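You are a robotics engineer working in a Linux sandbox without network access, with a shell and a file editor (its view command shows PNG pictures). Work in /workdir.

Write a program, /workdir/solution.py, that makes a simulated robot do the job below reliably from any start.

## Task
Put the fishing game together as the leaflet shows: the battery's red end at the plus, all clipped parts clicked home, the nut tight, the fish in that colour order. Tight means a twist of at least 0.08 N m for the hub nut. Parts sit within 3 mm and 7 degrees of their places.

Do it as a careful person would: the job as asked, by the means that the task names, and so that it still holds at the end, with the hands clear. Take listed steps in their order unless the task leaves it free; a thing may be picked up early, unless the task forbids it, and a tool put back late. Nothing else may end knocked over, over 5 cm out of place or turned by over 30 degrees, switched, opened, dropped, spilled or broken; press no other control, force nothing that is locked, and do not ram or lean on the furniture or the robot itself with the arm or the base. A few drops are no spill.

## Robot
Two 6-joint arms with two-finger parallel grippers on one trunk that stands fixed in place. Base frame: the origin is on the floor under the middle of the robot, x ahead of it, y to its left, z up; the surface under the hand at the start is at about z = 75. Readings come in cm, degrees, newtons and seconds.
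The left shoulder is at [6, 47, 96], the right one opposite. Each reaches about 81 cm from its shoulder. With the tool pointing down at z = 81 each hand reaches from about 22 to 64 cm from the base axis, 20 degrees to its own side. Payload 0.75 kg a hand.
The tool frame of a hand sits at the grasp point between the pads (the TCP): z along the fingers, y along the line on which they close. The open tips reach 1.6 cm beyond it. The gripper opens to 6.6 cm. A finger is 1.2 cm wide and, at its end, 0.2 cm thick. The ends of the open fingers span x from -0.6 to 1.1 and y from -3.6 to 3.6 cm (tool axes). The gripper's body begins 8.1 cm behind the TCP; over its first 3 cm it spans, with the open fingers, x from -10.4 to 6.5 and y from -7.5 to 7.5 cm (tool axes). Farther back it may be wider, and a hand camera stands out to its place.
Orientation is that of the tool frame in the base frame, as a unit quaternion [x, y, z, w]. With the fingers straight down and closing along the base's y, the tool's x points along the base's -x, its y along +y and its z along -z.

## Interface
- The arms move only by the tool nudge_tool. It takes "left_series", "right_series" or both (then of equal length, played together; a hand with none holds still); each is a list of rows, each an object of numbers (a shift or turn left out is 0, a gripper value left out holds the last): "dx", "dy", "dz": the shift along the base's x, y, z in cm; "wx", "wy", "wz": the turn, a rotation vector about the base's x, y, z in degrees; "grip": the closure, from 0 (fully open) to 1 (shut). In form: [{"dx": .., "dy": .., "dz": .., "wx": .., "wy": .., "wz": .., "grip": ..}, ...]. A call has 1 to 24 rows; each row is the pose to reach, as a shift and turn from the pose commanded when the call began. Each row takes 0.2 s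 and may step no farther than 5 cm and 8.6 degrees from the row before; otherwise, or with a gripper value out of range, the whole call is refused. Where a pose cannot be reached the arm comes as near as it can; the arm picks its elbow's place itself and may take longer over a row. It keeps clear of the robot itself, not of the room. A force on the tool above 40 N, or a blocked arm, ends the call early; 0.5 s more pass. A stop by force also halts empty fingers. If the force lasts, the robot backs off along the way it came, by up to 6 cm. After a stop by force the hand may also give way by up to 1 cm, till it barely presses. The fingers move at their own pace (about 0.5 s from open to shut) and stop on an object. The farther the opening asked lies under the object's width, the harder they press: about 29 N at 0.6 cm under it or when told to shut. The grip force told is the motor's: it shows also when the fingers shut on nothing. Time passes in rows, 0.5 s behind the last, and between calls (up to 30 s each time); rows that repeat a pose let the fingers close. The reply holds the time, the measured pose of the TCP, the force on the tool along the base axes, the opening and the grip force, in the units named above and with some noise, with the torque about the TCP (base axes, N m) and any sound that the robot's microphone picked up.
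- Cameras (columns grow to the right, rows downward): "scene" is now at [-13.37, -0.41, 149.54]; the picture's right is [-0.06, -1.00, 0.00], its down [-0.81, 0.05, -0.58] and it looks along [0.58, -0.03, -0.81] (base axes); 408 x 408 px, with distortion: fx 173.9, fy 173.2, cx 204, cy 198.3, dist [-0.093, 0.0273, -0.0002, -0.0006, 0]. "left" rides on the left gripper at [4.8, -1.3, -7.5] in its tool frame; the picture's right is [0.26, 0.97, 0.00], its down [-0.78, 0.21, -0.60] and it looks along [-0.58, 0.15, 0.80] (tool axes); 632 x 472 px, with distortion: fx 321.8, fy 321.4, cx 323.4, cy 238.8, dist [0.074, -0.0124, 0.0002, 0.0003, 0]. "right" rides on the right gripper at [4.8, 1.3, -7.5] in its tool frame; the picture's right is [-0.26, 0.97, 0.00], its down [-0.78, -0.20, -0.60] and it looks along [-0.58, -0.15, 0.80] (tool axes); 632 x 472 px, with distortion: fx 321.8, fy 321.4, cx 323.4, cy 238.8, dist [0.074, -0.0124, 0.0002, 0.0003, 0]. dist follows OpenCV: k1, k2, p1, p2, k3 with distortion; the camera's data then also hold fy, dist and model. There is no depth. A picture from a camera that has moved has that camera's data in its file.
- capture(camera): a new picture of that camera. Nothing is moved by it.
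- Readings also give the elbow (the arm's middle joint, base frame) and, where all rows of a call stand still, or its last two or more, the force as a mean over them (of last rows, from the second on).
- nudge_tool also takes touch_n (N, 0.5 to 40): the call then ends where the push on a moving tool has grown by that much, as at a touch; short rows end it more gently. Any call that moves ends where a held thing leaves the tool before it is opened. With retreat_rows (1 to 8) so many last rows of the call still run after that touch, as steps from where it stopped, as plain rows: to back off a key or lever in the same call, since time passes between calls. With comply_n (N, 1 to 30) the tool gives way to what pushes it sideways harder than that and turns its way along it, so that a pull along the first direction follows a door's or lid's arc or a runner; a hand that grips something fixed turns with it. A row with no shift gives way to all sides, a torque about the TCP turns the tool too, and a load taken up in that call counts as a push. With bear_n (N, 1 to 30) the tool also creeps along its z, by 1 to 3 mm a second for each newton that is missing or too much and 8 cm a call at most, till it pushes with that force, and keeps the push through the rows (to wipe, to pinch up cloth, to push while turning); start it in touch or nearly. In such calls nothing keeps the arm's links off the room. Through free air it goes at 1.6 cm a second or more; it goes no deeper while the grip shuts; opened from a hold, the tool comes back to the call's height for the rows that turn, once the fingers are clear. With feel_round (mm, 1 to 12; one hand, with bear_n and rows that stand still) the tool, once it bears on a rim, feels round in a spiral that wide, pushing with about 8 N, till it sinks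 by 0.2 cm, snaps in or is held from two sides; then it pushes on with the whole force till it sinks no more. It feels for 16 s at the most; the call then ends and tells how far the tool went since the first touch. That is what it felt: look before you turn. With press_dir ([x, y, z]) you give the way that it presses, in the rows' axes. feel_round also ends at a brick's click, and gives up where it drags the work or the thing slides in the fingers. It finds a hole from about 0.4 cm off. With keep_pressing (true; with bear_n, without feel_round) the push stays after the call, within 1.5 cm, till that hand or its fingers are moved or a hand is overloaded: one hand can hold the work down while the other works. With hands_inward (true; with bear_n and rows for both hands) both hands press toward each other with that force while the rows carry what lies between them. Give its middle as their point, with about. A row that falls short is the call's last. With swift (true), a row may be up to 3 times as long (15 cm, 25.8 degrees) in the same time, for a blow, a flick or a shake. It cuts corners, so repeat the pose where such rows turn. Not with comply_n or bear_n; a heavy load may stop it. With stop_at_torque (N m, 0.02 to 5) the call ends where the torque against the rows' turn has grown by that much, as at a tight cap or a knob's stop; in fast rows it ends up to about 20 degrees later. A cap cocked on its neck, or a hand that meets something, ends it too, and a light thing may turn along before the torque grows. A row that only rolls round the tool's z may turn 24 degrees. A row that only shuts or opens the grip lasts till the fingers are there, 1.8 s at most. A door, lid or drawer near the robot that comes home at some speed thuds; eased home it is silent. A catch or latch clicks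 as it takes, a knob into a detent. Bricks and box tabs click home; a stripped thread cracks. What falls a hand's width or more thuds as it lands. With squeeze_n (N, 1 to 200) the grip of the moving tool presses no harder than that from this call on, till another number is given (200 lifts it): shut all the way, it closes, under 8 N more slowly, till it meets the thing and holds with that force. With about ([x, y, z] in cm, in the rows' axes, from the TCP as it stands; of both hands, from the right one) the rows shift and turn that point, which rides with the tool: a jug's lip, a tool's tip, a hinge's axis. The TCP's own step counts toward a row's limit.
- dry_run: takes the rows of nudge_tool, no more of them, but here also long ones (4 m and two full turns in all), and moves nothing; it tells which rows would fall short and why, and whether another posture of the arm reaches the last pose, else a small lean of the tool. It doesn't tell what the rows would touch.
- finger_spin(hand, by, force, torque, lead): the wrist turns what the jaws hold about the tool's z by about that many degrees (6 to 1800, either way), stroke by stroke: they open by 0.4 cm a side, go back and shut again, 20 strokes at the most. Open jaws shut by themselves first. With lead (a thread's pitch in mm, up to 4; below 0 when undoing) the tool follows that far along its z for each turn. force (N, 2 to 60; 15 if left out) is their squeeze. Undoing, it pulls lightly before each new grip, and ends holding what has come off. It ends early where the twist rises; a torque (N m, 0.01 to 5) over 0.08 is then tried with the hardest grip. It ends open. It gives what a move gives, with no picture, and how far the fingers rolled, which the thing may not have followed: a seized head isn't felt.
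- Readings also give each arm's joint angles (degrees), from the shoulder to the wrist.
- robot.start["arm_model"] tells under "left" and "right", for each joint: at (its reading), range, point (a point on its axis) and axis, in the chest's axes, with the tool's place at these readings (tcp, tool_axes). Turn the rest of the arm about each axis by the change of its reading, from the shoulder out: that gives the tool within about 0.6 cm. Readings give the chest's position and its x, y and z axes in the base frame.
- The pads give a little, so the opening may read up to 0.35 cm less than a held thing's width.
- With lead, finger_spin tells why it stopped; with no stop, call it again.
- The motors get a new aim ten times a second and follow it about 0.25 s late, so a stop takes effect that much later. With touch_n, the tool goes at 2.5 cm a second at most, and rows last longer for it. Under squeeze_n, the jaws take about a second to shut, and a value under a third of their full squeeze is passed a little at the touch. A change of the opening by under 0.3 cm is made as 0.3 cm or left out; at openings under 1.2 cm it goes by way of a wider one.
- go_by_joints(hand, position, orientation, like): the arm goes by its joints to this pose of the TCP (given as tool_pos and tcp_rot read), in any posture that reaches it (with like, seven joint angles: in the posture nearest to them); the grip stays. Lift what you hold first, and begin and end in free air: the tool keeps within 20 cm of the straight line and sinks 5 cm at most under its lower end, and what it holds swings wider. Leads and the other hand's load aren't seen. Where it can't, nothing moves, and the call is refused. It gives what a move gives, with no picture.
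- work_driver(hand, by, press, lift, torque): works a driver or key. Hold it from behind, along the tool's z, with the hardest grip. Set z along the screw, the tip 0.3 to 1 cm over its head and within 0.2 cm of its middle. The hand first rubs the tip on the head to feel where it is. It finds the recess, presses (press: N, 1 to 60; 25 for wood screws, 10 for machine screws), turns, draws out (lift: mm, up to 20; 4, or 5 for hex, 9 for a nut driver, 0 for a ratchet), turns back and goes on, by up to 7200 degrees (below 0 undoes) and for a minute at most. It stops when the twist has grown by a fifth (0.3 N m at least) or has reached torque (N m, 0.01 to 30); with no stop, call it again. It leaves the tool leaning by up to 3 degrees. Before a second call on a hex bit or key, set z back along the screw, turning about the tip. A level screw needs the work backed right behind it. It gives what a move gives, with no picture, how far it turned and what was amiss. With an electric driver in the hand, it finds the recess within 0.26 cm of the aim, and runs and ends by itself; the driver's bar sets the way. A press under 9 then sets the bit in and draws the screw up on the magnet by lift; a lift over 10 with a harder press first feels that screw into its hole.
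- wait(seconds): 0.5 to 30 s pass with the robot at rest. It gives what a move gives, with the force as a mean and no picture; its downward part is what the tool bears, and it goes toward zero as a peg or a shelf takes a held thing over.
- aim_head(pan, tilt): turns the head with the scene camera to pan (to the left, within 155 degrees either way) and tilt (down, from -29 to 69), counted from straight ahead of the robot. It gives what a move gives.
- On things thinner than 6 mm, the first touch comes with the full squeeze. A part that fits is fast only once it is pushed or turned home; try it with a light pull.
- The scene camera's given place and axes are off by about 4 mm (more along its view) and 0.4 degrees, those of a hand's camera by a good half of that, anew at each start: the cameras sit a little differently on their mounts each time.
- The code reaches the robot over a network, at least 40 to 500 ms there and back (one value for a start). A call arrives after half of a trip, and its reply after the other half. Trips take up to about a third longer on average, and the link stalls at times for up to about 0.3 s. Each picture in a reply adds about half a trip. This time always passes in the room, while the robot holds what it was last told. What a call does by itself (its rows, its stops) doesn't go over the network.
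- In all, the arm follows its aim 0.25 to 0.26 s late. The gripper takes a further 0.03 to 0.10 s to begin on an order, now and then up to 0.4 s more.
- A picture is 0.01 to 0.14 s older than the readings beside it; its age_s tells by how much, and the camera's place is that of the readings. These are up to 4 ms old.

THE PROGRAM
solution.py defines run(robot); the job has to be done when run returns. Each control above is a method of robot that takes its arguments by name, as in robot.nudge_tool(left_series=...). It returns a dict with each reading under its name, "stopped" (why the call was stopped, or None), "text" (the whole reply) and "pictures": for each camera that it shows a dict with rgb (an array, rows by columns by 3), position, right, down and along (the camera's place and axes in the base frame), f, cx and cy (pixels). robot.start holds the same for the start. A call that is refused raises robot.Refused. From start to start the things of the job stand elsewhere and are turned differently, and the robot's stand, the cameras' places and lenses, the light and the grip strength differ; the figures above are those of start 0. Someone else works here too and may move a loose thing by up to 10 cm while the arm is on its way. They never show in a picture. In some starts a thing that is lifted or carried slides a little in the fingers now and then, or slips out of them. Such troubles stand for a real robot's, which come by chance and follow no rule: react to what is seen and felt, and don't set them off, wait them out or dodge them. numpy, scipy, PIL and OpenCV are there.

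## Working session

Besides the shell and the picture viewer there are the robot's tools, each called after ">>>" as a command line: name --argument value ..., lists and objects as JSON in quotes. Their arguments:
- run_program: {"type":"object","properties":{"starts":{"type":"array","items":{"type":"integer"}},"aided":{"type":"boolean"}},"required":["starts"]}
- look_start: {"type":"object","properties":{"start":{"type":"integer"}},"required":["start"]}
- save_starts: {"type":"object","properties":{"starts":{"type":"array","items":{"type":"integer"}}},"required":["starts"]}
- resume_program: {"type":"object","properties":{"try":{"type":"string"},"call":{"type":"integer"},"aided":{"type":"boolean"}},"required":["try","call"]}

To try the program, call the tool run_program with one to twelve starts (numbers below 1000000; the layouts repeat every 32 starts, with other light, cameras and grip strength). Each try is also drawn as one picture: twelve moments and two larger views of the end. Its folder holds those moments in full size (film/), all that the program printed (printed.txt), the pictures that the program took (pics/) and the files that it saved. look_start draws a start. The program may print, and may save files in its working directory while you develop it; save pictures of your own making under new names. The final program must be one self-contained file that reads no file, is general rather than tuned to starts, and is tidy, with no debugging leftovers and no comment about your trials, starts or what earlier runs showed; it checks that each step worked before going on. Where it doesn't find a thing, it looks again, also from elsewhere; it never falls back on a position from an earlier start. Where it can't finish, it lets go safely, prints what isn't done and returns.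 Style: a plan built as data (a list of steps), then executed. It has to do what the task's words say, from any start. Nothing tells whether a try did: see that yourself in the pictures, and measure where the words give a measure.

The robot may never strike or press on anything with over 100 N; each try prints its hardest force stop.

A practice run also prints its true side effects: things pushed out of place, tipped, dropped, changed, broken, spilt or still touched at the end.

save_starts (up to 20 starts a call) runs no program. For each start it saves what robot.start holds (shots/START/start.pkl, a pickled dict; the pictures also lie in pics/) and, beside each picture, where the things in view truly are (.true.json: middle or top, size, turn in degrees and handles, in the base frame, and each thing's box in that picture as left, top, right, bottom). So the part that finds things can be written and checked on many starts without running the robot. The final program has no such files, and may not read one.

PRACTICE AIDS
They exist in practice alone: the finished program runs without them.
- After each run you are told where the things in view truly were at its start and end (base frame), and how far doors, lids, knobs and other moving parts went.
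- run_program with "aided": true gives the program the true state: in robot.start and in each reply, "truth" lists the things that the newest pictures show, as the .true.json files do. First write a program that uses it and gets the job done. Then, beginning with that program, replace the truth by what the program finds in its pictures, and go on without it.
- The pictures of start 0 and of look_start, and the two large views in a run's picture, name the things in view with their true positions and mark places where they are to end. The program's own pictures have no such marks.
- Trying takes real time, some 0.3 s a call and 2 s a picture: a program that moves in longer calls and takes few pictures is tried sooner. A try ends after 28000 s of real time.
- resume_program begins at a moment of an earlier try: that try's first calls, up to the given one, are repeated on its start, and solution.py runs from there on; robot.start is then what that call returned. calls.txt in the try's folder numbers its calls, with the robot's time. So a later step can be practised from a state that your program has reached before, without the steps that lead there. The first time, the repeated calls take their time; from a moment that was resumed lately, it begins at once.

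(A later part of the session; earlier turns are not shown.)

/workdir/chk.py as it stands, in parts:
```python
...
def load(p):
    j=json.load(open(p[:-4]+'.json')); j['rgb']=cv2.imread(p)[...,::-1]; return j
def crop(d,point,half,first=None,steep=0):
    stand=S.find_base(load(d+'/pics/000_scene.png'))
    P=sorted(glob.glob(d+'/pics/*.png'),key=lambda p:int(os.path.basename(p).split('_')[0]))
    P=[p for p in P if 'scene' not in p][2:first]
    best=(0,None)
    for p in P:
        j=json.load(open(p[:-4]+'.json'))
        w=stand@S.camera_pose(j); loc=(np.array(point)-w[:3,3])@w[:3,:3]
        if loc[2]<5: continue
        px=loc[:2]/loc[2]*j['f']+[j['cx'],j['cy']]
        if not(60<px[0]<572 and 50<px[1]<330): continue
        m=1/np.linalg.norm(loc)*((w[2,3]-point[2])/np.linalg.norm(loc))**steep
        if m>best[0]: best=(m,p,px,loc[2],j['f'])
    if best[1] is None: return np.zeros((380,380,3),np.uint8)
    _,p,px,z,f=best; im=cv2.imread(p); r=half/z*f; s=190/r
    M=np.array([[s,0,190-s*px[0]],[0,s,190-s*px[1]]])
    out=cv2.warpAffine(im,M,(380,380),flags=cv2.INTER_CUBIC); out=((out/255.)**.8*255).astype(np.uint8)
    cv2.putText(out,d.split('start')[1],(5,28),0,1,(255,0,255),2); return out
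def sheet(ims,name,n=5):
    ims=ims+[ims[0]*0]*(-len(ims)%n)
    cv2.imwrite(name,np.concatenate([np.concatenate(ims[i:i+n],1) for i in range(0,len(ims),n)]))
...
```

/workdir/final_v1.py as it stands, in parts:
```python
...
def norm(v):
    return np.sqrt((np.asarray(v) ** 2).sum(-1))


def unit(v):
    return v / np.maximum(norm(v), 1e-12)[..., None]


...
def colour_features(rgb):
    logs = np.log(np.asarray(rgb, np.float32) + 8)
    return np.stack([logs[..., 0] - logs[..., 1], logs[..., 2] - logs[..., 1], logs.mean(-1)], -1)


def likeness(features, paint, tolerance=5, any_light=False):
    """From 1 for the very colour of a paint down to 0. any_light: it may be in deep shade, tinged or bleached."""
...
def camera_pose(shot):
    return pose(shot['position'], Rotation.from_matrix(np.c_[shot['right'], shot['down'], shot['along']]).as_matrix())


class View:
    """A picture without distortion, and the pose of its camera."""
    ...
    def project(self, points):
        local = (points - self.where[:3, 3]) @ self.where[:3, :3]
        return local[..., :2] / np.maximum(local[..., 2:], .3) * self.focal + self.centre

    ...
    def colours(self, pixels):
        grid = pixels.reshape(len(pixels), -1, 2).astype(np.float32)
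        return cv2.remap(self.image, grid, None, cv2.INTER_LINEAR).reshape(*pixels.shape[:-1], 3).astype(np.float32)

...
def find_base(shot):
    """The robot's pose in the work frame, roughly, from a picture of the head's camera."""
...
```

View /workdir/v/bay.png

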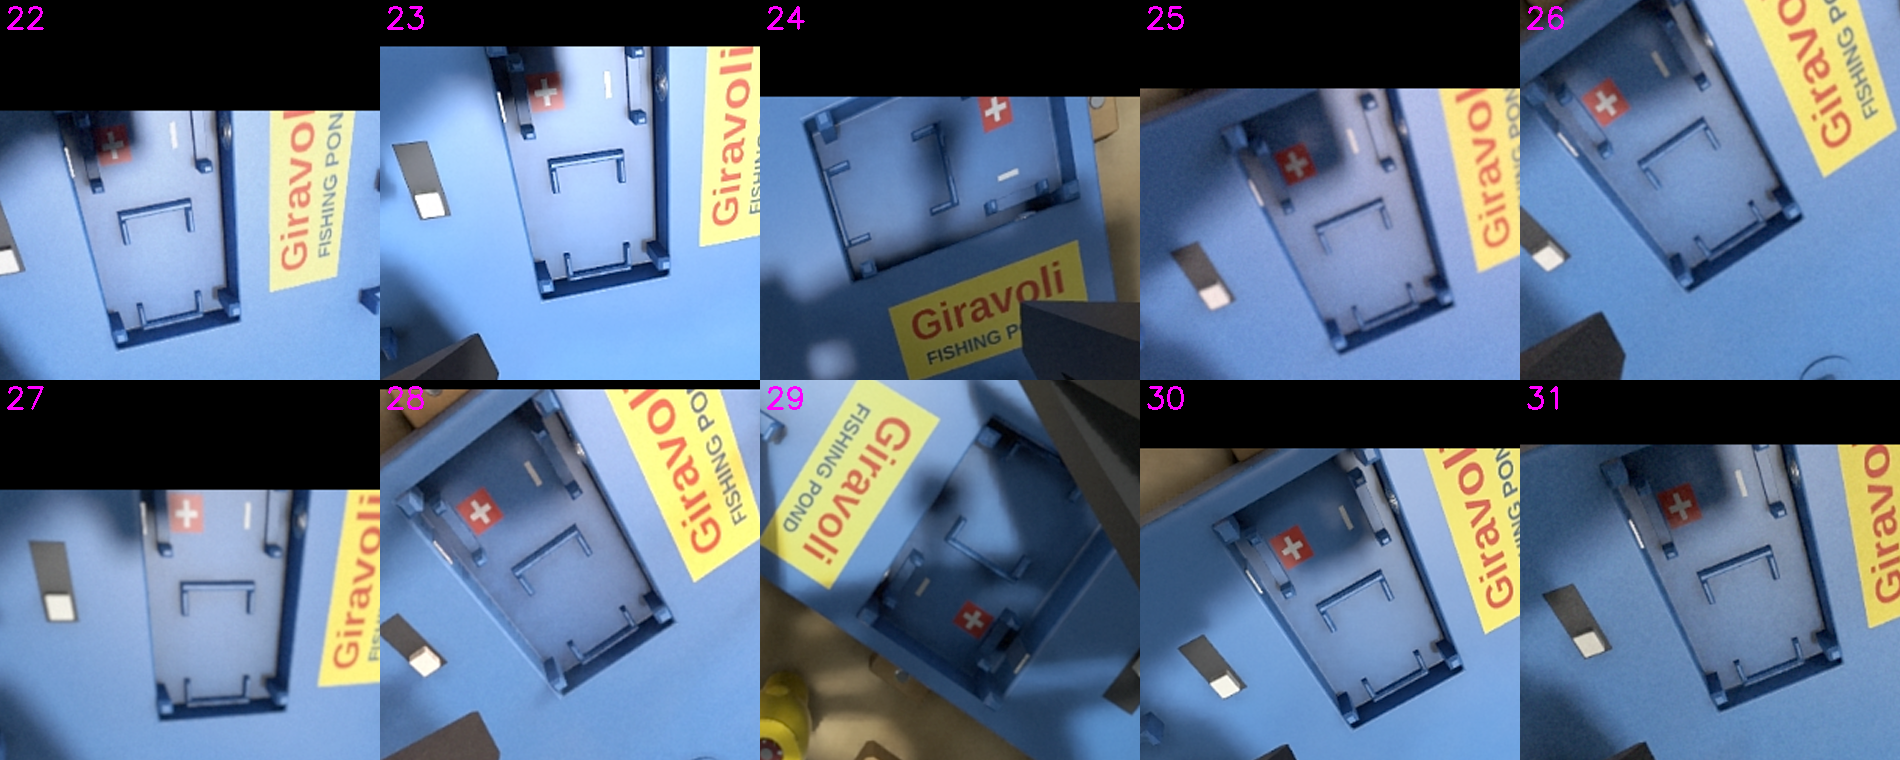

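View /workdir/v/leaf.png

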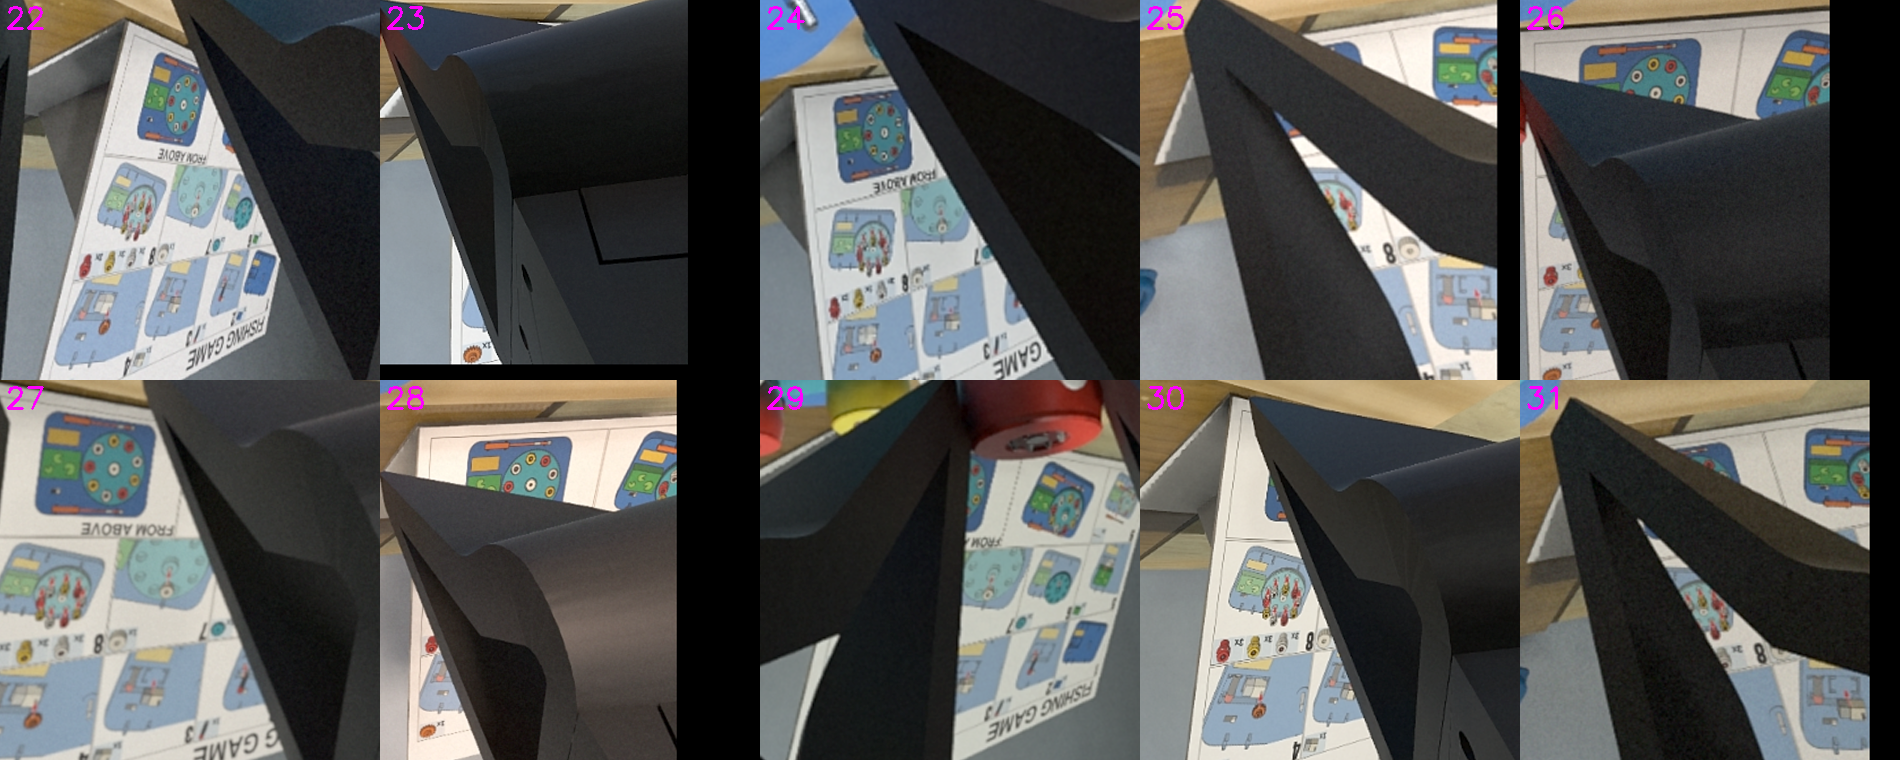

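```bash
cd /workdir && cat > chk2.py <<'EOF'
"""the FROM ABOVE panel of each layout, matched by SIFT against one good crop and rectified onto it"""
import sys,glob,json,os,cv2,numpy as np
import final_v1 as S
from chk import load,sheet
sift=cv2.SIFT_create()
ref=cv2.imread('v/leaf.png')[380:760,0:380]
refg=cv2.resize(cv2.cvtColor(ref,6),None,fx=1,fy=1)
m=np.zeros((380,380),np.uint8); m[:300,:200]=255
runs={}
for d in sorted(glob.glob('runs/03[3-8]_start*')):
    runs.setdefault(int(d.split('start')[1])%32,[]).append(d)
print(sorted(runs))
tmpl=ref[15:145,25:165]
out=[]
for lay in sorted(runs):
    best=(0,None)
    for d in runs[lay][-2:]:
        try: stand=S.find_base(load(d+'/pics/000_scene.png'))
        except Exception as e: continue
        P=[p for p in glob.glob(d+'/pics/*.png') if 'scene' not in p]
        for p in P:
            j=json.load(open(p[:-4]+'.json'))
            w=stand@S.camera_pose(j); c=np.array([16.8,21,4.5]); loc=(c-w[:3,3])@w[:3,:3]
            if loc[2]<5 or np.linalg.norm(loc)>42: continue
            px=loc[:2]/loc[2]*j['f']+[j['cx'],j['cy']]
            if not(10<px[0]<622 and 10<px[1]<460): continue
            j['rgb']=cv2.imread(p); v=S.View(j,w)
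            up=S.unit(np.array([7.5,0,26.])); g=np.arange(-8,8,.05)
            pts=c+g[None,:,None]*np.array([0,-1,0])+g[:,None,None]*-up
            im=v.colours(v.project(pts)).astype(np.uint8)
            f=S.colour_features(im[...,::-1]); teal=S.likeness(f,S.TEAL,8); blue=S.likeness(f,S.BLUE,8)
            white=(im.min(-1)>130).mean()
            t=cv2.GaussianBlur(teal.astype(np.float32),(0,0),14)*cv2.GaussianBlur(blue.astype(np.float32),(0,0),28)
            t[:60]=t[-60:]=0; t[:,:60]=t[:,-60:]=0
            y,x=np.unravel_index(t.argmax(),t.shape)
            patch=im[y-60:y+60,x-60:x+60]
            if patch.shape[:2]!=(120,120): continue
            dark=(patch.max(-1)<50).mean()
            face=abs(S.unit(w[:3,3]-c)@S.unit(np.array([-26,0,7.5])))
            sc=t.max()*(1-dark)**8*min(white/.25,1)*face/np.linalg.norm(loc)
            if sc>best[0]: best=(sc,patch,p)
    im=np.zeros((230,230,3),np.uint8) if best[1] is None else cv2.resize(best[1],(230,230),interpolation=cv2.INTER_CUBIC)
    cv2.putText(im,str(lay),(3,22),0,.8,(255,0,255),2); out.append(im)
sheet(out,'v/leaf2.png',8)
EOF
time python3 chk2.py
```

```text
[0, 1, 2, 3, 4, 5, 6, 7, 8, 9, 10, 11, 12, 13, 14, 15, 16, 17, 18, 19, 20, 21, 22, 23, 24, 25, 26, 27, 28, 29, 30, 31]
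real	0m52.332s
user	0m47.422s
sys	0m0.787s
```

View /workdir/v/leaf2.png

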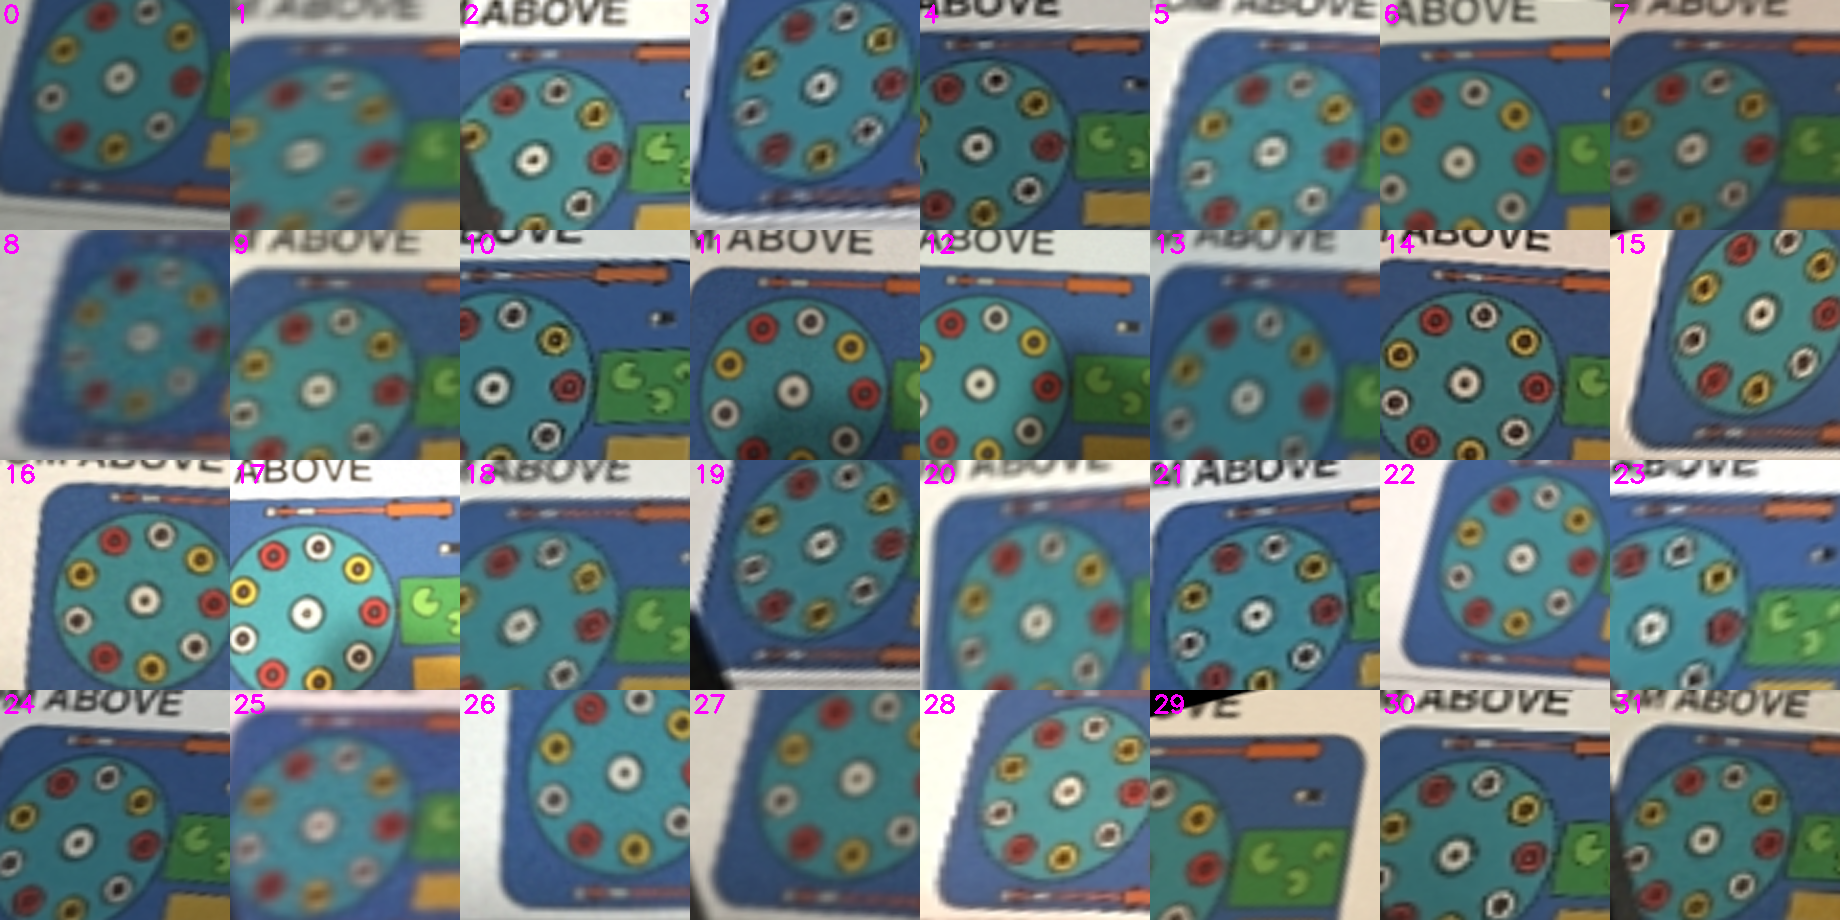

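```bash
cd /workdir && cat > chk3.py <<'EOF'
import glob,cv2
from chk import *
runs={}
for d in sorted(glob.glob('runs/03[3-7]_start*')): runs[int(d.split('start')[1])%32]=d
ims=[]
for l in sorted(runs):
    im=cv2.resize(crop(runs[l],(0,-10.5,2.1),7,30,2),(260,260),interpolation=cv2.INTER_AREA); ims.append(im)
sheet(ims,'v/bay2.png',7); print(sorted(runs))
EOF
python3 chk3.py
```

```text
[0, 1, 2, 3, 4, 5, 6, 7, 8, 9, 10, 11, 12, 13, 14, 15, 16, 17, 18, 19, 20, 21]
```

>>> run_program --starts '[160,161,162,163,164,165,166,167,168,169,170]'

```text
start 160: the program ran to its end; ended at 1225 s after 679 calls; force stops 0; side effects: none; picture: runs/039_start160/film.png
truly, at the start (base frame, cm): pond turntable middle [45.3, 20.5, 77.8], turned -90.0 degrees; red fish middle [47.9, -29.6, 78.1], turned -90.0 degrees; yellow fish middle [35.1, -23.4, 78.1], turned -68.0 degrees; white fish middle [61.1, -31.3, 76.7], turned -10.0 degrees; red fish middle [43.5, -35.2, 78.1], turned -90.0 degrees; yellow fish middle [47.9, -35.2, 78.1], turned -90.0 degrees; white fish middle [43.5, -29.6, 78.1], turned -90.0 degrees; red fish middle [52.3, -24.0, 78.1], turned -90.0 degrees; yellow fish middle [56.2, -38.1, 76.7], turned 159.0 degrees; white fish middle [47.9, -24.0, 78.1], turned -90.0 degrees; game battery middle [31.3, 20.0, 77.6], turned -90.0 degrees; geared motor middle [49.4, -41.7, 76.7], turned 105.0 degrees; drive cog middle [29.7, 33.1, 75.6], turned 120.0 degrees; motor housing middle [37.5, -34.0, 77.4], turned -90.0 degrees; hub nut middle [24.8, 1.2, 76.3], turned -85.0 degrees; fishing rod middle [31.3, -30.0, 77.5], turned -90.0 degrees
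truly, at the end (base frame, cm): pond turntable middle [41.3, -1.2, 80.0], turned -91.0 degrees; red fish middle [46.5, 1.7, 80.6], turned -133.0 degrees; yellow fish middle [45.0, -5.8, 80.6], turned -54.0 degrees; white fish middle [37.4, -5.7, 80.6], turned 86.0 degrees; red fish middle [36.2, 1.8, 80.6], turned -135.0 degrees; yellow fish middle [43.4, 4.5, 80.6], turned -177.0 degrees; white fish middle [47.1, -2.3, 80.6], turned -90.0 degrees; red fish middle [41.2, -7.1, 80.6], turned -34.0 degrees; yellow fish middle [35.4, -2.1, 80.6], turned 48.0 degrees; white fish middle [39.3, 4.5, 80.6], turned -152.0 degrees; motor housing middle [41.2, -13.8, 79.4], turned -90.0 degrees; hub nut middle [41.3, -1.2, 82.1], turned 16.0 degrees; fishing rod middle [50.4, -6.0, 79.6], turned -90.0 degrees; fishing rod middle [32.0, -6.0, 79.6], turned -90.0 degrees
The fishing game is put together.

start 161: the program ran to its end; ended at 1198 s after 689 calls; force stops 0; side effects: none; picture: runs/039_start161/film.png
truly, at the start (base frame, cm): pond turntable middle [45.3, 35.5, 77.8], turned -90.0 degrees; red fish middle [47.9, -14.6, 78.1], turned -90.0 degrees; yellow fish middle [43.5, -9.0, 78.1], turned -90.0 degrees; white fish middle [52.3, -14.6, 78.1], turned -90.0 degrees; red fish middle [43.3, -23.4, 78.1], turned -83.0 degrees; yellow fish middle [47.9, -20.2, 78.1], turned -90.0 degrees; white fish middle [43.5, -14.6, 78.1], turned -90.0 degrees; red fish middle [52.3, -9.0, 78.1], turned -90.0 degrees; yellow fish middle [52.5, -22.8, 78.1], turned -172.0 degrees; white fish middle [47.9, -9.0, 78.1], turned -90.0 degrees; game battery middle [31.3, 35.0, 77.6], turned -90.0 degrees; geared motor middle [37.7, -9.0, 77.7],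 turned -90.0 degrees; drive cog middle [30.2, 38.9, 77.0], turned 46.0 degrees; motor housing middle [37.5, -19.0, 77.4], turned -90.0 degrees; hub nut middle [24.9, 24.3, 76.1], turned 73.0 degrees; fishing rod middle [31.3, -15.0, 77.5], turned -90.0 degrees
truly, at the end (base frame, cm): pond turntable middle [41.3, 13.9, 80.0], turned -90.0 degrees; red fish middle [41.2, 7.8, 80.6], turned 56.0 degrees; yellow fish middle [43.3, 19.4, 80.6], turned -141.0 degrees; white fish middle [37.4, 9.3, 80.6], turned 14.0 degrees; red fish middle [46.4, 16.8, 80.6], turned 39.0 degrees; yellow fish middle [35.3, 12.9, 80.6], turned -126.0 degrees; white fish middle [47.1, 12.8, 80.6], turned 117.0 degrees; red fish middle [36.2, 16.9, 80.6], turned 28.0 degrees; yellow fish middle [45.1, 9.3, 80.6], turned 130.0 degrees; white fish middle [39.3, 19.5, 80.6], turned -176.0 degrees; drive cog middle [41.3, 4.6, 79.5], turned 61.0 degrees; motor housing middle [41.3, 1.2, 79.4], turned -90.0 degrees; hub nut middle [41.3, 13.8, 82.1], turned -110.0 degrees; fishing rod middle [32.1, 9.0, 79.6], turned -90.0 degrees; fishing rod middle [50.5, 9.0, 79.6], turned -90.0 degrees
The fishing game is put together.

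start 162: the program ran to its end; ended at 1357 s after 830 calls; force stops 0; side effects: none; picture: runs/039_start162/film.png
truly, at the start (base frame, cm): pond turntable middle [55.3, 20.5, 77.8], turned -90.0 degrees; red fish middle [57.9, -29.6, 78.1], turned -90.0 degrees; yellow fish middle [53.5, -24.0, 78.1], turned -90.0 degrees; white fish middle [62.3, -29.6, 78.1], turned -90.0 degrees; red fish middle [53.5, -35.2, 78.1], turned -90.0 degrees; yellow fish middle [57.9, -35.2, 78.1], turned -90.0 degrees; white fish middle [53.5, -29.6, 78.1], turned -90.0 degrees; red fish middle [68.0, -24.3, 76.2], turned -98.0 degrees; yellow fish middle [68.2, -38.8, 76.7], turned -179.0 degrees; white fish middle [57.9, -24.0, 78.1], turned -90.0 degrees; game battery middle [41.3, 20.0, 77.6], turned -90.0 degrees; geared motor middle [38.0, -16.5, 77.5], turned 65.0 degrees; drive cog middle [40.2, 35.7, 75.6], turned 23.0 degrees; motor housing middle [47.5, -34.0, 77.4], turned -90.0 degrees; hub nut middle [43.3, 13.4, 77.1], turned -150.0 degrees; fishing rod middle [41.3, -30.0, 77.5], turned -90.0 degrees
truly, at the end (base frame, cm): pond turntable middle [51.3, -1.2, 80.0], turned -90.0 degrees; red fish middle [56.4, 1.8, 80.6], turned -24.0 degrees; yellow fish middle [55.2, -5.9, 80.6], turned 7.0 degrees; white fish middle [47.5, -5.8, 80.6], turned -52.0 degrees; red fish middle [51.3, -7.1, 80.6], turned -158.0 degrees; yellow fish middle [53.4, 4.4, 80.6], turned -165.0 degrees; red fish middle [46.1, 1.8, 80.6], turned -80.0 degrees; yellow fish middle [45.4, -2.3, 80.6], turned -83.0 degrees; white fish middle [49.3, 4.4, 80.6], turned -148.0 degrees; motor housing middle [51.3, -13.8, 79.4], turned -90.0 degrees; hub nut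 middle [51.3, -1.2, 82.1], turned -135.0 degrees; fishing rod middle [60.5, -6.0, 79.6], turned -90.0 degrees; fishing rod middle [42.1, -6.1, 79.6], turned -90.0 degrees
truly, parts that move: front wheels turns from 0 (shut) to 360 (open) degrees: 0 at the start, 0 to 0 on the way, 0 at the end; rear wheels turns from 0 (shut) to 360 (open) degrees: 0 at the start, 0 to 0 on the way, 0 at the end
The fishing game is put together.

start 163: the program ran to its end; ended at 1498 s after 755 calls; force stops 0; side effects: none; picture: runs/039_start163/film.png
truly, at the start (base frame, cm): pond turntable middle [60.3, 15.5, 77.8], turned -90.0 degrees; red fish middle [62.9, -34.6, 78.1], turned -90.0 degrees; yellow fish middle [53.2, -26.9, 78.1], turned -23.0 degrees; white fish middle [67.3, -34.6, 78.1], turned -90.0 degrees; red fish middle [58.5, -40.2, 78.1], turned -90.0 degrees; yellow fish middle [62.9, -40.2, 78.1], turned -90.0 degrees; white fish middle [58.5, -34.6, 78.1], turned -90.0 degrees; red fish middle [67.3, -29.0, 78.1], turned -90.0 degrees; yellow fish middle [68.9, -43.1, 78.1], turned 29.0 degrees; white fish middle [62.9, -29.0, 78.1], turned -90.0 degrees; game battery middle [46.3, 15.0, 77.6], turned -90.0 degrees; geared motor middle [42.3, -22.6, 77.5], turned -155.0 degrees; drive cog middle [45.0, 24.6, 77.0], turned -6.0 degrees; motor housing middle [52.5, -39.0, 77.4], turned -90.0 degrees; hub nut middle [42.5, 5.8, 77.1], turned -139.0 degrees; fishing rod middle [46.3, -35.0, 77.5], turned -90.0 degrees
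truly, at the end (base frame, cm): pond turntable middle [56.3, -6.3, 80.0], turned -90.0 degrees; red fish middle [61.5, -3.3, 80.6], turned -152.0 degrees; yellow fish middle [58.3, -0.5, 80.6], turned 43.0 degrees; white fish middle [52.5, -10.8, 80.6], turned -129.0 degrees; red fish middle [56.4, -12.3, 80.6], turned -4.0 degrees; yellow fish middle [60.2, -10.9, 80.6], turned -149.0 degrees; white fish middle [62.1, -7.3, 80.6], turned -173.0 degrees; red fish middle [51.1, -3.2, 80.6], turned -126.0 degrees; yellow fish middle [50.3, -7.4, 80.6], turned 6.0 degrees; white fish middle [54.2, -0.6, 80.6], turned -13.0 degrees; game battery middle [56.2, -21.0, 78.1], turned -90.0 degrees; geared motor middle [56.2, -16.8, 78.4], turned -90.0 degrees; drive cog middle [56.3, -15.4, 79.4], turned 87.0 degrees; motor housing middle [56.2, -18.8, 79.4], turned -90.0 degrees; hub nut middle [56.3, -6.2, 82.1], turned -180.0 degrees; fishing rod middle [65.5, -11.1, 79.6], turned -90.0 degrees
truly, parts that move: front wheels turns from 0 (shut) to 360 (open) degrees: 0 at the start, 0 to 0 on the way, 0 at the end
The fishing game is put together.

start 164: the program ran to its end; ended at 45 s after 24 calls; force stops 0; side effects: none; picture: runs/039_start164/film.png
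truly, at the start (base frame, cm): pond turntable middle [55.3, 25.5, 77.8], turned -90.0 degrees; red fish middle [57.9, -24.6, 78.1], turned -90.0 degrees; yellow fish middle [53.5, -19.0, 78.1], turned -90.0 degrees; white fish middle [62.3, -24.6, 78.1], turned -90.0 degrees; red fish middle [53.5, -30.2, 78.1], turned -90.0 degrees; yellow fish middle [57.8, -33.9, 78.1], turned -121.0 degrees; white fish middle [53.5, -24.6, 78.1], turned -90.0 degrees; red fish middle [62.3, -19.0, 78.1], turned -90.0 degrees; yellow fish middle [68.2, -33.6, 76.7], turned 110.0 degrees; white fish middle [57.9, -19.0, 78.1], turned -90.0 degrees; game battery middle [41.3, 25.0, 77.6], turned -90.0 degrees; geared motor middle [47.2, -20.1, 77.5], turned 6.0 degrees; motor housing middle [47.5, -29.0, 77.4], turned -90.0 degrees; hub nut middle [35.0, 15.6, 76.1], turned -150.0 degrees; fishing rod middle [41.3, -25.0, 77.5], turned -90.0 degrees; fishing rod middle [37.7, -25.0, 77.5], turned -90.0 degrees
truly, at the end (base frame, cm): pond turntable middle [55.3, 25.5, 77.8], turned -90.0 degrees; red fish middle [57.9, -24.6, 78.1], turned -90.0 degrees; yellow fish middle [53.5, -19.0, 78.1], turned -90.0 degrees; white fish middle [62.3, -24.6, 78.1], turned -90.0 degrees; red fish middle [53.5, -30.2, 78.1], turned -90.0 degrees; yellow fish middle [57.8, -33.9, 78.1], turned -121.0 degrees; white fish middle [53.5, -24.6, 78.1], turned -90.0 degrees; red fish middle [62.3, -19.0, 78.1], turned -90.0 degrees; yellow fish middle [68.2, -33.6, 76.7], turned 110.0 degrees; white fish middle [57.9, -19.0, 78.1], turned -90.0 degrees; game battery middle [41.3, 25.0, 77.6], turned -90.0 degrees; geared motor middle [47.2, -20.1, 77.5], turned 6.0 degrees; motor housing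 middle [47.5, -29.0, 77.4], turned -90.0 degrees; hub nut middle [35.0, 15.6, 76.1], turned -150.0 degrees; fishing rod middle [41.3, -25.0, 77.5], turned -90.0 degrees; fishing rod middle [37.7, -25.0, 77.5], turned -90.0 degrees
Stopped: the base of the game is not to be seen. Not done: battery (clip_in), motor (clip_in), cog (clip_in), housing (clip_in), turntable (set_in), nut (set_in), nut (tighten), red fish (set_in), yellow fish (set_in), white fish (set_in), red fish (set_in), yellow fish (set_in), white fish (set_in), red fish (set_in), yellow fish (set_in), white fish (set_in), rod (clip_in), rod (clip_in)

start 165: the program ran to its end; ended at 1261 s after 717 calls; force stops 0; side effects: none; picture: runs/039_start165/film.png
truly, at the start (base frame, cm): pond turntable middle [50.3, 30.5, 77.8], turned -90.0 degrees; red fish middle [52.9, -19.6, 78.1], turned -90.0 degrees; yellow fish middle [47.3, -11.5, 78.1], turned -153.0 degrees; white fish middle [57.3, -19.6, 78.1], turned -90.0 degrees; red fish middle [48.5, -25.2, 78.1], turned -90.0 degrees; yellow fish middle [52.9, -25.2, 78.1], turned -90.0 degrees; white fish middle [48.5, -19.6, 78.1], turned -90.0 degrees; red fish middle [62.5, -12.7, 76.2], turned 27.0 degrees; yellow fish middle [62.4, -28.5, 76.7], turned -104.0 degrees; white fish middle [52.9, -14.0, 78.1], turned -90.0 degrees; game battery middle [36.3, 30.0, 77.6], turned -90.0 degrees; geared motor middle [42.7, -14.0, 77.7], turned -90.0 degrees; drive cog middle [43.6, 41.4, 76.2], turned -174.0 degrees; motor housing middle [42.5, -24.0, 77.4], turned -90.0 degrees; hub nut middle [30.1, 16.1, 76.3], turned 156.0 degrees; fishing rod middle [36.3, -20.0, 77.5], turned -90.0 degrees
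truly, at the end (base frame, cm): pond turntable middle [46.3, 8.8, 80.0], turned -90.0 degrees; red fish middle [51.5, 11.7, 80.6], turned 103.0 degrees; yellow fish middle [50.2, 4.3, 80.6], turned 104.0 degrees; white fish middle [52.3, 7.7, 80.6], turned -160.0 degrees; red fish middle [46.4, 2.9, 80.6], turned 158.0 degrees; yellow fish middle [48.4, 14.4, 80.6], turned 102.0 degrees; white fish middle [42.5, 4.3, 80.6], turned -39.0 degrees; red fish middle [41.2, 11.9, 80.6], turned 120.0 degrees; yellow fish middle [40.4, 7.9, 80.6], turned -86.0 degrees; white fish middle [44.3, 14.5, 80.6], turned -146.0 degrees; drive cog middle [46.3, -0.4, 79.4], turned -23.0 degrees; motor housing middle [46.3, -3.8, 79.4], turned -91.0 degrees; hub nut middle [46.3, 8.8, 82.1], turned -15.0 degrees; fishing rod middle [55.5, 4.0, 79.6], turned -90.0 degrees; fishing rod middle [37.1, 4.0, 79.6], turned -90.0 degrees
The fishing game is put together.

start 166: the program ran to its end; ended at 1215 s after 640 calls; force stops 0; side effects: none; picture: runs/039_start166/film.png
truly, at the start (base frame, cm): pond turntable middle [45.3, 25.5, 77.8], turned -90.0 degrees; red fish middle [47.9, -24.6, 78.1], turned -90.0 degrees; yellow fish middle [43.5, -19.0, 78.1], turned -90.0 degrees; white fish middle [52.3, -24.6, 78.1], turned -90.0 degrees; red fish middle [43.5, -30.2, 78.1], turned -90.0 degrees; yellow fish middle [47.9, -30.2, 78.1], turned -90.0 degrees; white fish middle [43.5, -24.6, 78.1], turned -90.0 degrees; red fish middle [52.3, -19.0, 78.1], turned -90.0 degrees; yellow fish middle [49.5, -34.2, 78.1], turned -89.0 degrees; white fish middle [47.9, -19.0, 78.1], turned -90.0 degrees; game battery middle [31.3, 25.0, 77.6], turned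 -90.0 degrees; geared motor middle [38.1, -21.4, 77.5], turned 54.0 degrees; drive cog middle [27.7, 33.0, 77.0], turned -172.0 degrees; motor housing middle [37.5, -29.0, 77.4], turned -90.0 degrees; hub nut middle [29.7, 17.0, 77.1], turned 11.0 degrees; fishing rod middle [31.3, -25.0, 77.5], turned -90.0 degrees
truly, at the end (base frame, cm): pond turntable middle [41.3, 3.8, 80.0], turned -89.0 degrees; red fish middle [36.1, 6.8, 80.6], turned -43.0 degrees; yellow fish middle [43.2, 9.5, 80.6], turned 27.0 degrees; white fish middle [47.2, 2.8, 80.6], turned -49.0 degrees; red fish middle [41.4, -2.1, 80.6], turned -153.0 degrees; yellow fish middle [35.3, 2.7, 80.6], turned -54.0 degrees; white fish middle [39.2, 9.5, 80.6], turned -134.0 degrees; red fish middle [46.4, 6.9, 80.6], turned -134.0 degrees; yellow fish middle [45.2, -0.8, 80.6], turned 37.0 degrees; white fish middle [37.4, -0.9, 80.6], turned 160.0 degrees; geared motor middle [41.3, -6.8, 78.4], turned -91.0 degrees; drive cog middle [41.3, -5.4, 79.4], turned -120.0 degrees; motor housing middle [41.3, -8.8, 79.4], turned -90.0 degrees; hub nut middle [41.3, 3.8, 82.1], turned -146.0 degrees; fishing rod middle [50.5, -1.0, 79.6], turned -90.0 degrees; fishing rod middle [32.1, -1.0, 79.6], turned -90.0 degrees
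The fishing game is put together.

start 167: the program ran to its end; ended at 1387 s after 799 calls; force stops 0; side effects: none; picture: runs/039_start167/film.png
truly, at the start (base frame, cm): pond turntable middle [55.3, 25.5, 77.8], turned -90.0 degrees; red fish middle [57.9, -24.6, 78.1], turned -90.0 degrees; yellow fish middle [53.0, -16.5, 78.1], turned 70.0 degrees; white fish middle [62.3, -24.6, 78.1], turned -90.0 degrees; red fish middle [53.5, -30.2, 78.1], turned -90.0 degrees; yellow fish middle [57.9, -30.2, 78.1], turned -90.0 degrees; white fish middle [46.0, -20.6, 78.1], turned -170.0 degrees; red fish middle [62.3, -19.0, 78.1], turned -90.0 degrees; yellow fish middle [67.8, -31.1, 76.2], turned -83.0 degrees; white fish middle [57.5, -16.4, 78.1], turned -5.0 degrees; game battery middle [41.3, 25.0, 77.6], turned -90.0 degrees; geared motor middle [49.7, -37.8, 77.0], turned 104.0 degrees; drive cog middle [40.5, 38.8, 75.6], turned -153.0 degrees; motor housing middle [47.5, -29.0, 77.4], turned -90.0 degrees; hub nut middle [38.6, 21.0, 77.1], turned -179.0 degrees; fishing rod middle [41.3, -25.0, 77.5], turned -90.0 degrees
truly, at the end (base frame, cm): pond turntable middle [51.3, 3.8, 80.0], turned -91.0 degrees; red fish middle [56.6, 6.8, 80.6], turned 164.0 degrees; yellow fish middle [55.1, -0.8, 80.6], turned 29.0 degrees; white fish middle [47.5, -0.7, 80.6], turned -101.0 degrees; red fish middle [51.3, -2.1, 80.6], turned -153.0 degrees; yellow fish middle [53.4, 9.4, 80.6], turned -108.0 degrees; white fish middle [57.2, 2.7, 80.6], turned 160.0 degrees; red fish middle [46.1, 6.9, 80.6], turned -128.0 degrees; yellow fish middle [45.5, 2.8, 80.6], turned -170.0 degrees; white fish middle [49.3, 9.4, 80.6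], turned 100.0 degrees; geared motor middle [51.3, -6.8, 78.4], turned -90.0 degrees; drive cog middle [51.3, -5.3, 79.4], turned -8.0 degrees; motor housing middle [51.3, -8.8, 79.4], turned -90.0 degrees; hub nut middle [51.3, 3.8, 82.1], turned -18.0 degrees; fishing rod middle [60.5, -1.0, 79.6], turned -90.0 degrees; fishing rod middle [42.1, -1.0, 79.6], turned -90.0 degrees
The fishing game is put together.

start 168: the program ran to its end; ended at 1255 s after 751 calls; force stops 0; side effects: none; picture: runs/039_start168/film.png
truly, at the start (base frame, cm): pond turntable middle [55.3, 30.5, 77.8], turned -90.0 degrees; red fish middle [57.9, -19.6, 78.1], turned -90.0 degrees; yellow fish middle [53.5, -14.0, 78.1], turned -90.0 degrees; white fish middle [62.3, -19.6, 78.1], turned -90.0 degrees; red fish middle [48.9, -24.5, 78.1], turned 156.0 degrees; yellow fish middle [57.9, -25.2, 78.1], turned -90.0 degrees; white fish middle [53.5, -19.6, 78.1], turned -90.0 degrees; red fish middle [62.3, -14.0, 78.1], turned -90.0 degrees; yellow fish middle [66.1, -27.6, 76.7], turned 0.0 degrees; white fish middle [57.9, -14.0, 78.1], turned -90.0 degrees; game battery middle [41.3, 30.0, 77.6], turned -90.0 degrees; geared motor middle [37.8, -3.4, 77.5], turned -98.0 degrees; drive cog middle [46.2, 41.8, 75.6], turned 172.0 degrees; motor housing middle [52.8, -32.3, 76.7], turned -165.0 degrees; hub nut middle [36.6, 21.2, 77.1], turned 27.0 degrees; fishing rod middle [41.3, -20.0, 77.5], turned -90.0 degrees
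truly, at the end (base frame, cm): pond turntable middle [51.3, 8.8, 80.0], turned -91.0 degrees; red fish middle [56.5, 11.8, 80.6], turned 57.0 degrees; yellow fish middle [53.4, 14.4, 80.6], turned -57.0 degrees; white fish middle [49.2, 14.5, 80.6], turned -29.0 degrees; red fish middle [51.2, 2.9, 80.6], turned -147.0 degrees; yellow fish middle [55.2, 4.2, 80.6], turned -13.0 degrees; white fish middle [57.2, 7.8, 80.6], turned 151.0 degrees; red fish middle [46.1, 11.8, 80.6], turned -37.0 degrees; yellow fish middle [45.4, 7.9, 80.6], turned 66.0 degrees; white fish middle [47.5, 4.3, 80.6], turned -141.0 degrees; geared motor middle [51.3, -1.8, 78.4], turned -90.0 degrees; drive cog middle [51.3, -0.4, 79.4], turned -135.0 degrees; motor housing middle [51.3, -3.8, 79.4], turned -90.0 degrees; hub nut middle [51.3, 8.8, 82.1], turned 178.0 degrees; fishing rod middle [42.1, 4.0, 79.6], turned -90.0 degrees; fishing rod middle [60.5, 4.0, 79.6], turned -90.0 degrees
truly, parts that move: rear wheels turns from 0 (shut) to 360 (open) degrees: 0 at the start, 0 to 0 on the way, 0 at the end
The fishing game is put together.

start 169: the program ran to its end; ended at 1244 s after 731 calls; force stops 0; side effects: none; picture: runs/039_start169/film.png
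truly, at the start (base frame, cm): pond turntable middle [50.3, 25.5, 77.8], turned -90.0 degrees; red fish middle [52.9, -24.6, 78.1], turned -90.0 degrees; yellow fish middle [48.5, -19.0, 78.1], turned -90.0 degrees; white fish middle [57.3, -24.6, 78.1], turned -90.0 degrees; red fish middle [48.5, -30.2, 78.1], turned -90.0 degrees; yellow fish middle [52.9, -30.2, 78.1], turned -90.0 degrees; white fish middle [48.5, -24.6, 78.1], turned -90.0 degrees; red fish middle [57.3, -19.0, 78.1], turned -90.0 degrees; yellow fish middle [57.3, -30.2, 78.1], turned -90.0 degrees; white fish middle [52.9, -19.0, 78.1], turned -90.0 degrees; game battery middle [36.3, 25.0, 77.6], turned -90.0 degrees; geared motor middle [41.6, -37.5, 76.6], turned -42.0 degrees; drive cog middle [35.3, 28.7, 77.0], turned 21.0 degrees; motor housing middle [42.5, -29.0, 77.4], turned -90.0 degrees; hub nut middle [38.4, 20.6, 77.1], turned -53.0 degrees; fishing rod middle [36.3, -25.0, 77.5], turned -90.0 degrees
truly, at the end (base frame, cm): pond turntable middle [46.3, 3.9, 80.0], turned -91.0 degrees; red fish middle [46.3, -2.1, 80.6], turned -151.0 degrees; yellow fish middle [50.2, -0.7, 80.6], turned -69.0 degrees; white fish middle [44.3, 9.5, 80.6], turned -139.0 degrees; red fish middle [51.5, 6.8, 80.6], turned 12.0 degrees; yellow fish middle [40.4, 2.8, 80.6], turned -132.0 degrees; white fish middle [52.3, 2.8, 80.6], turned -105.0 degrees; red fish middle [41.2, 6.9, 80.6], turned -160.0 degrees; yellow fish middle [48.3, 9.5, 80.6], turned -102.0 degrees; white fish middle [42.5, -0.7, 80.6], turned 117.0 degrees; geared motor middle [46.3, -6.8, 78.4], turned -91.0 degrees; drive cog middle [46.3, -5.3, 79.4], turned 51.0 degrees; motor housing middle [46.3, -8.7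, 79.4], turned -90.0 degrees; hub nut middle [46.3, 3.8, 82.1], turned 37.0 degrees; fishing rod middle [37.1, -1.0, 79.6], turned -90.0 degrees; fishing rod middle [55.5, -1.0, 79.6], turned -90.0 degrees
The fishing game is put together.

start 170: the program ran to its end; ended at 1105 s after 648 calls; force stops 0; side effects: none; picture: runs/039_start170/film.png
truly, at the start (base frame, cm): pond turntable middle [40.3, 20.5, 77.8], turned -90.0 degrees; red fish middle [42.9, -29.6, 78.1], turned -90.0 degrees; yellow fish middle [38.5, -24.0, 78.1], turned -90.0 degrees; white fish middle [47.3, -29.6, 78.1], turned -90.0 degrees; red fish middle [38.5, -35.2, 78.1], turned -90.0 degrees; yellow fish middle [42.9, -35.2, 78.1], turned -90.0 degrees; white fish middle [38.5, -29.6, 78.1], turned -90.0 degrees; red fish middle [47.3, -24.0, 78.1], turned -90.0 degrees; yellow fish middle [55.8, -37.2, 76.7], turned 167.0 degrees; white fish middle [42.9, -24.0, 78.1], turned -90.0 degrees; game battery middle [26.3, 20.0, 77.6], turned -90.0 degrees; geared motor middle [43.5, -43.8, 76.3], turned 178.0 degrees; drive cog middle [22.6, 27.7, 77.0], turned -131.0 degrees; motor housing middle [32.5, -34.0, 77.4], turned -90.0 degrees; hub nut middle [28.6, 12.6, 77.1], turned -124.0 degrees; fishing rod middle [26.3, -30.0, 77.5], turned -90.0 degrees
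truly, at the end (base frame, cm): pond turntable middle [36.3, -1.2, 80.0], turned -89.0 degrees; red fish middle [31.1, 1.7, 80.6], turned -179.0 degrees; yellow fish middle [40.3, -5.7, 80.6], turned 72.0 degrees; white fish middle [42.2, -2.1, 80.6], turned -87.0 degrees; red fish middle [36.4, -7.1, 80.6], turned -167.0 degrees; yellow fish middle [38.3, 4.5, 80.6], turned -97.0 degrees; white fish middle [34.2, 4.4, 80.6], turned 171.0 degrees; red fish middle [41.4, 1.8, 80.6], turned -120.0 degrees; yellow fish middle [30.4, -2.3, 80.6], turned -1.0 degrees; white fish middle [32.5, -5.8, 80.6], turned 143.0 degrees; geared motor middle [36.3, -11.8, 78.4], turned -90.0 degrees; drive cog middle [36.3, -10.4, 79.4], turned -37.0 degrees; motor housing middle [36.3, -13.8, 79.4], turned -90.0 degrees; hub nut middle [36.3, -1.2, 82.1], turned 93.0 degrees; fishing rod middle [45.5, -6.0, 79.6], turned -90.0 degrees; fishing rod middle [27.1, -6.0, 79.6], turned -90.0 degrees
The fishing game is put together.
```

```bash
cd /workdir && ls runs/039_start164/pics && python3 - <<'EOF'
import glob,cv2,numpy as np
import final_v1 as S
from chk import load
P=sorted(glob.glob('runs/039_start164/pics/*scene.png'))
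ims=[cv2.resize(cv2.imread(p),(612,612),interpolation=cv2.INTER_CUBIC) for p in P]
ims+=[ims[0]*0]*(-len(ims)%3)
cv2.imwrite('v/a.png',np.concatenate([np.concatenate(ims[i:i+3],1) for i in range(0,len(ims),3)]))
s=load(P[1]); v=S.View(s,S.camera_pose(s))
for nm,pt in (('base',(51.3,5,78.4)),('base',(56,-1,78.4)),('base',(46,5,78.4)),('label',(45.8,-9,78.4)),('wood',(42,15,76.4))):
    c=v.colours(v.project(np.array([pt]))); print(nm,c,S.colour_features(c))
EOF
cat runs/039_start*/printed.txt | grep -v "put together" | head -40
```

```text
000_left.json
000_left.png
000_right.json
000_right.png
000_scene.json
000_scene.png
007_scene.json
007_scene.png
014_scene.json
014_scene.png
021_scene.json
021_scene.png
028_scene.json
028_scene.png
base [[ 68. 164. 255.]] [[-0.816761    0.42465973  5.0167937 ]]
base [[ 75. 168. 255.]] [[-0.75164366  0.40166998  5.0538263 ]]
base [[ 71. 168. 254.]] [[-0.80103636  0.39786053  5.0360923 ]]
label [[202. 235. 155.]] [[-0.14595413 -0.39931154  5.3113065 ]]
wood [[183. 212. 191.]] [[-0.14135408 -0.10032272  5.3130684 ]]
Stopped: the base of the game is not to be seen. Not done: battery (clip_in), motor (clip_in), cog (clip_in), housing (clip_in), turntable (set_in), nut (set_in), nut (tighten), red fish (set_in), yellow fish (set_in), white fish (set_in), red fish (set_in), yellow fish (set_in), white fish (set_in), red fish (set_in), yellow fish (set_in), white fish (set_in), rod (clip_in), rod (clip_in)
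```

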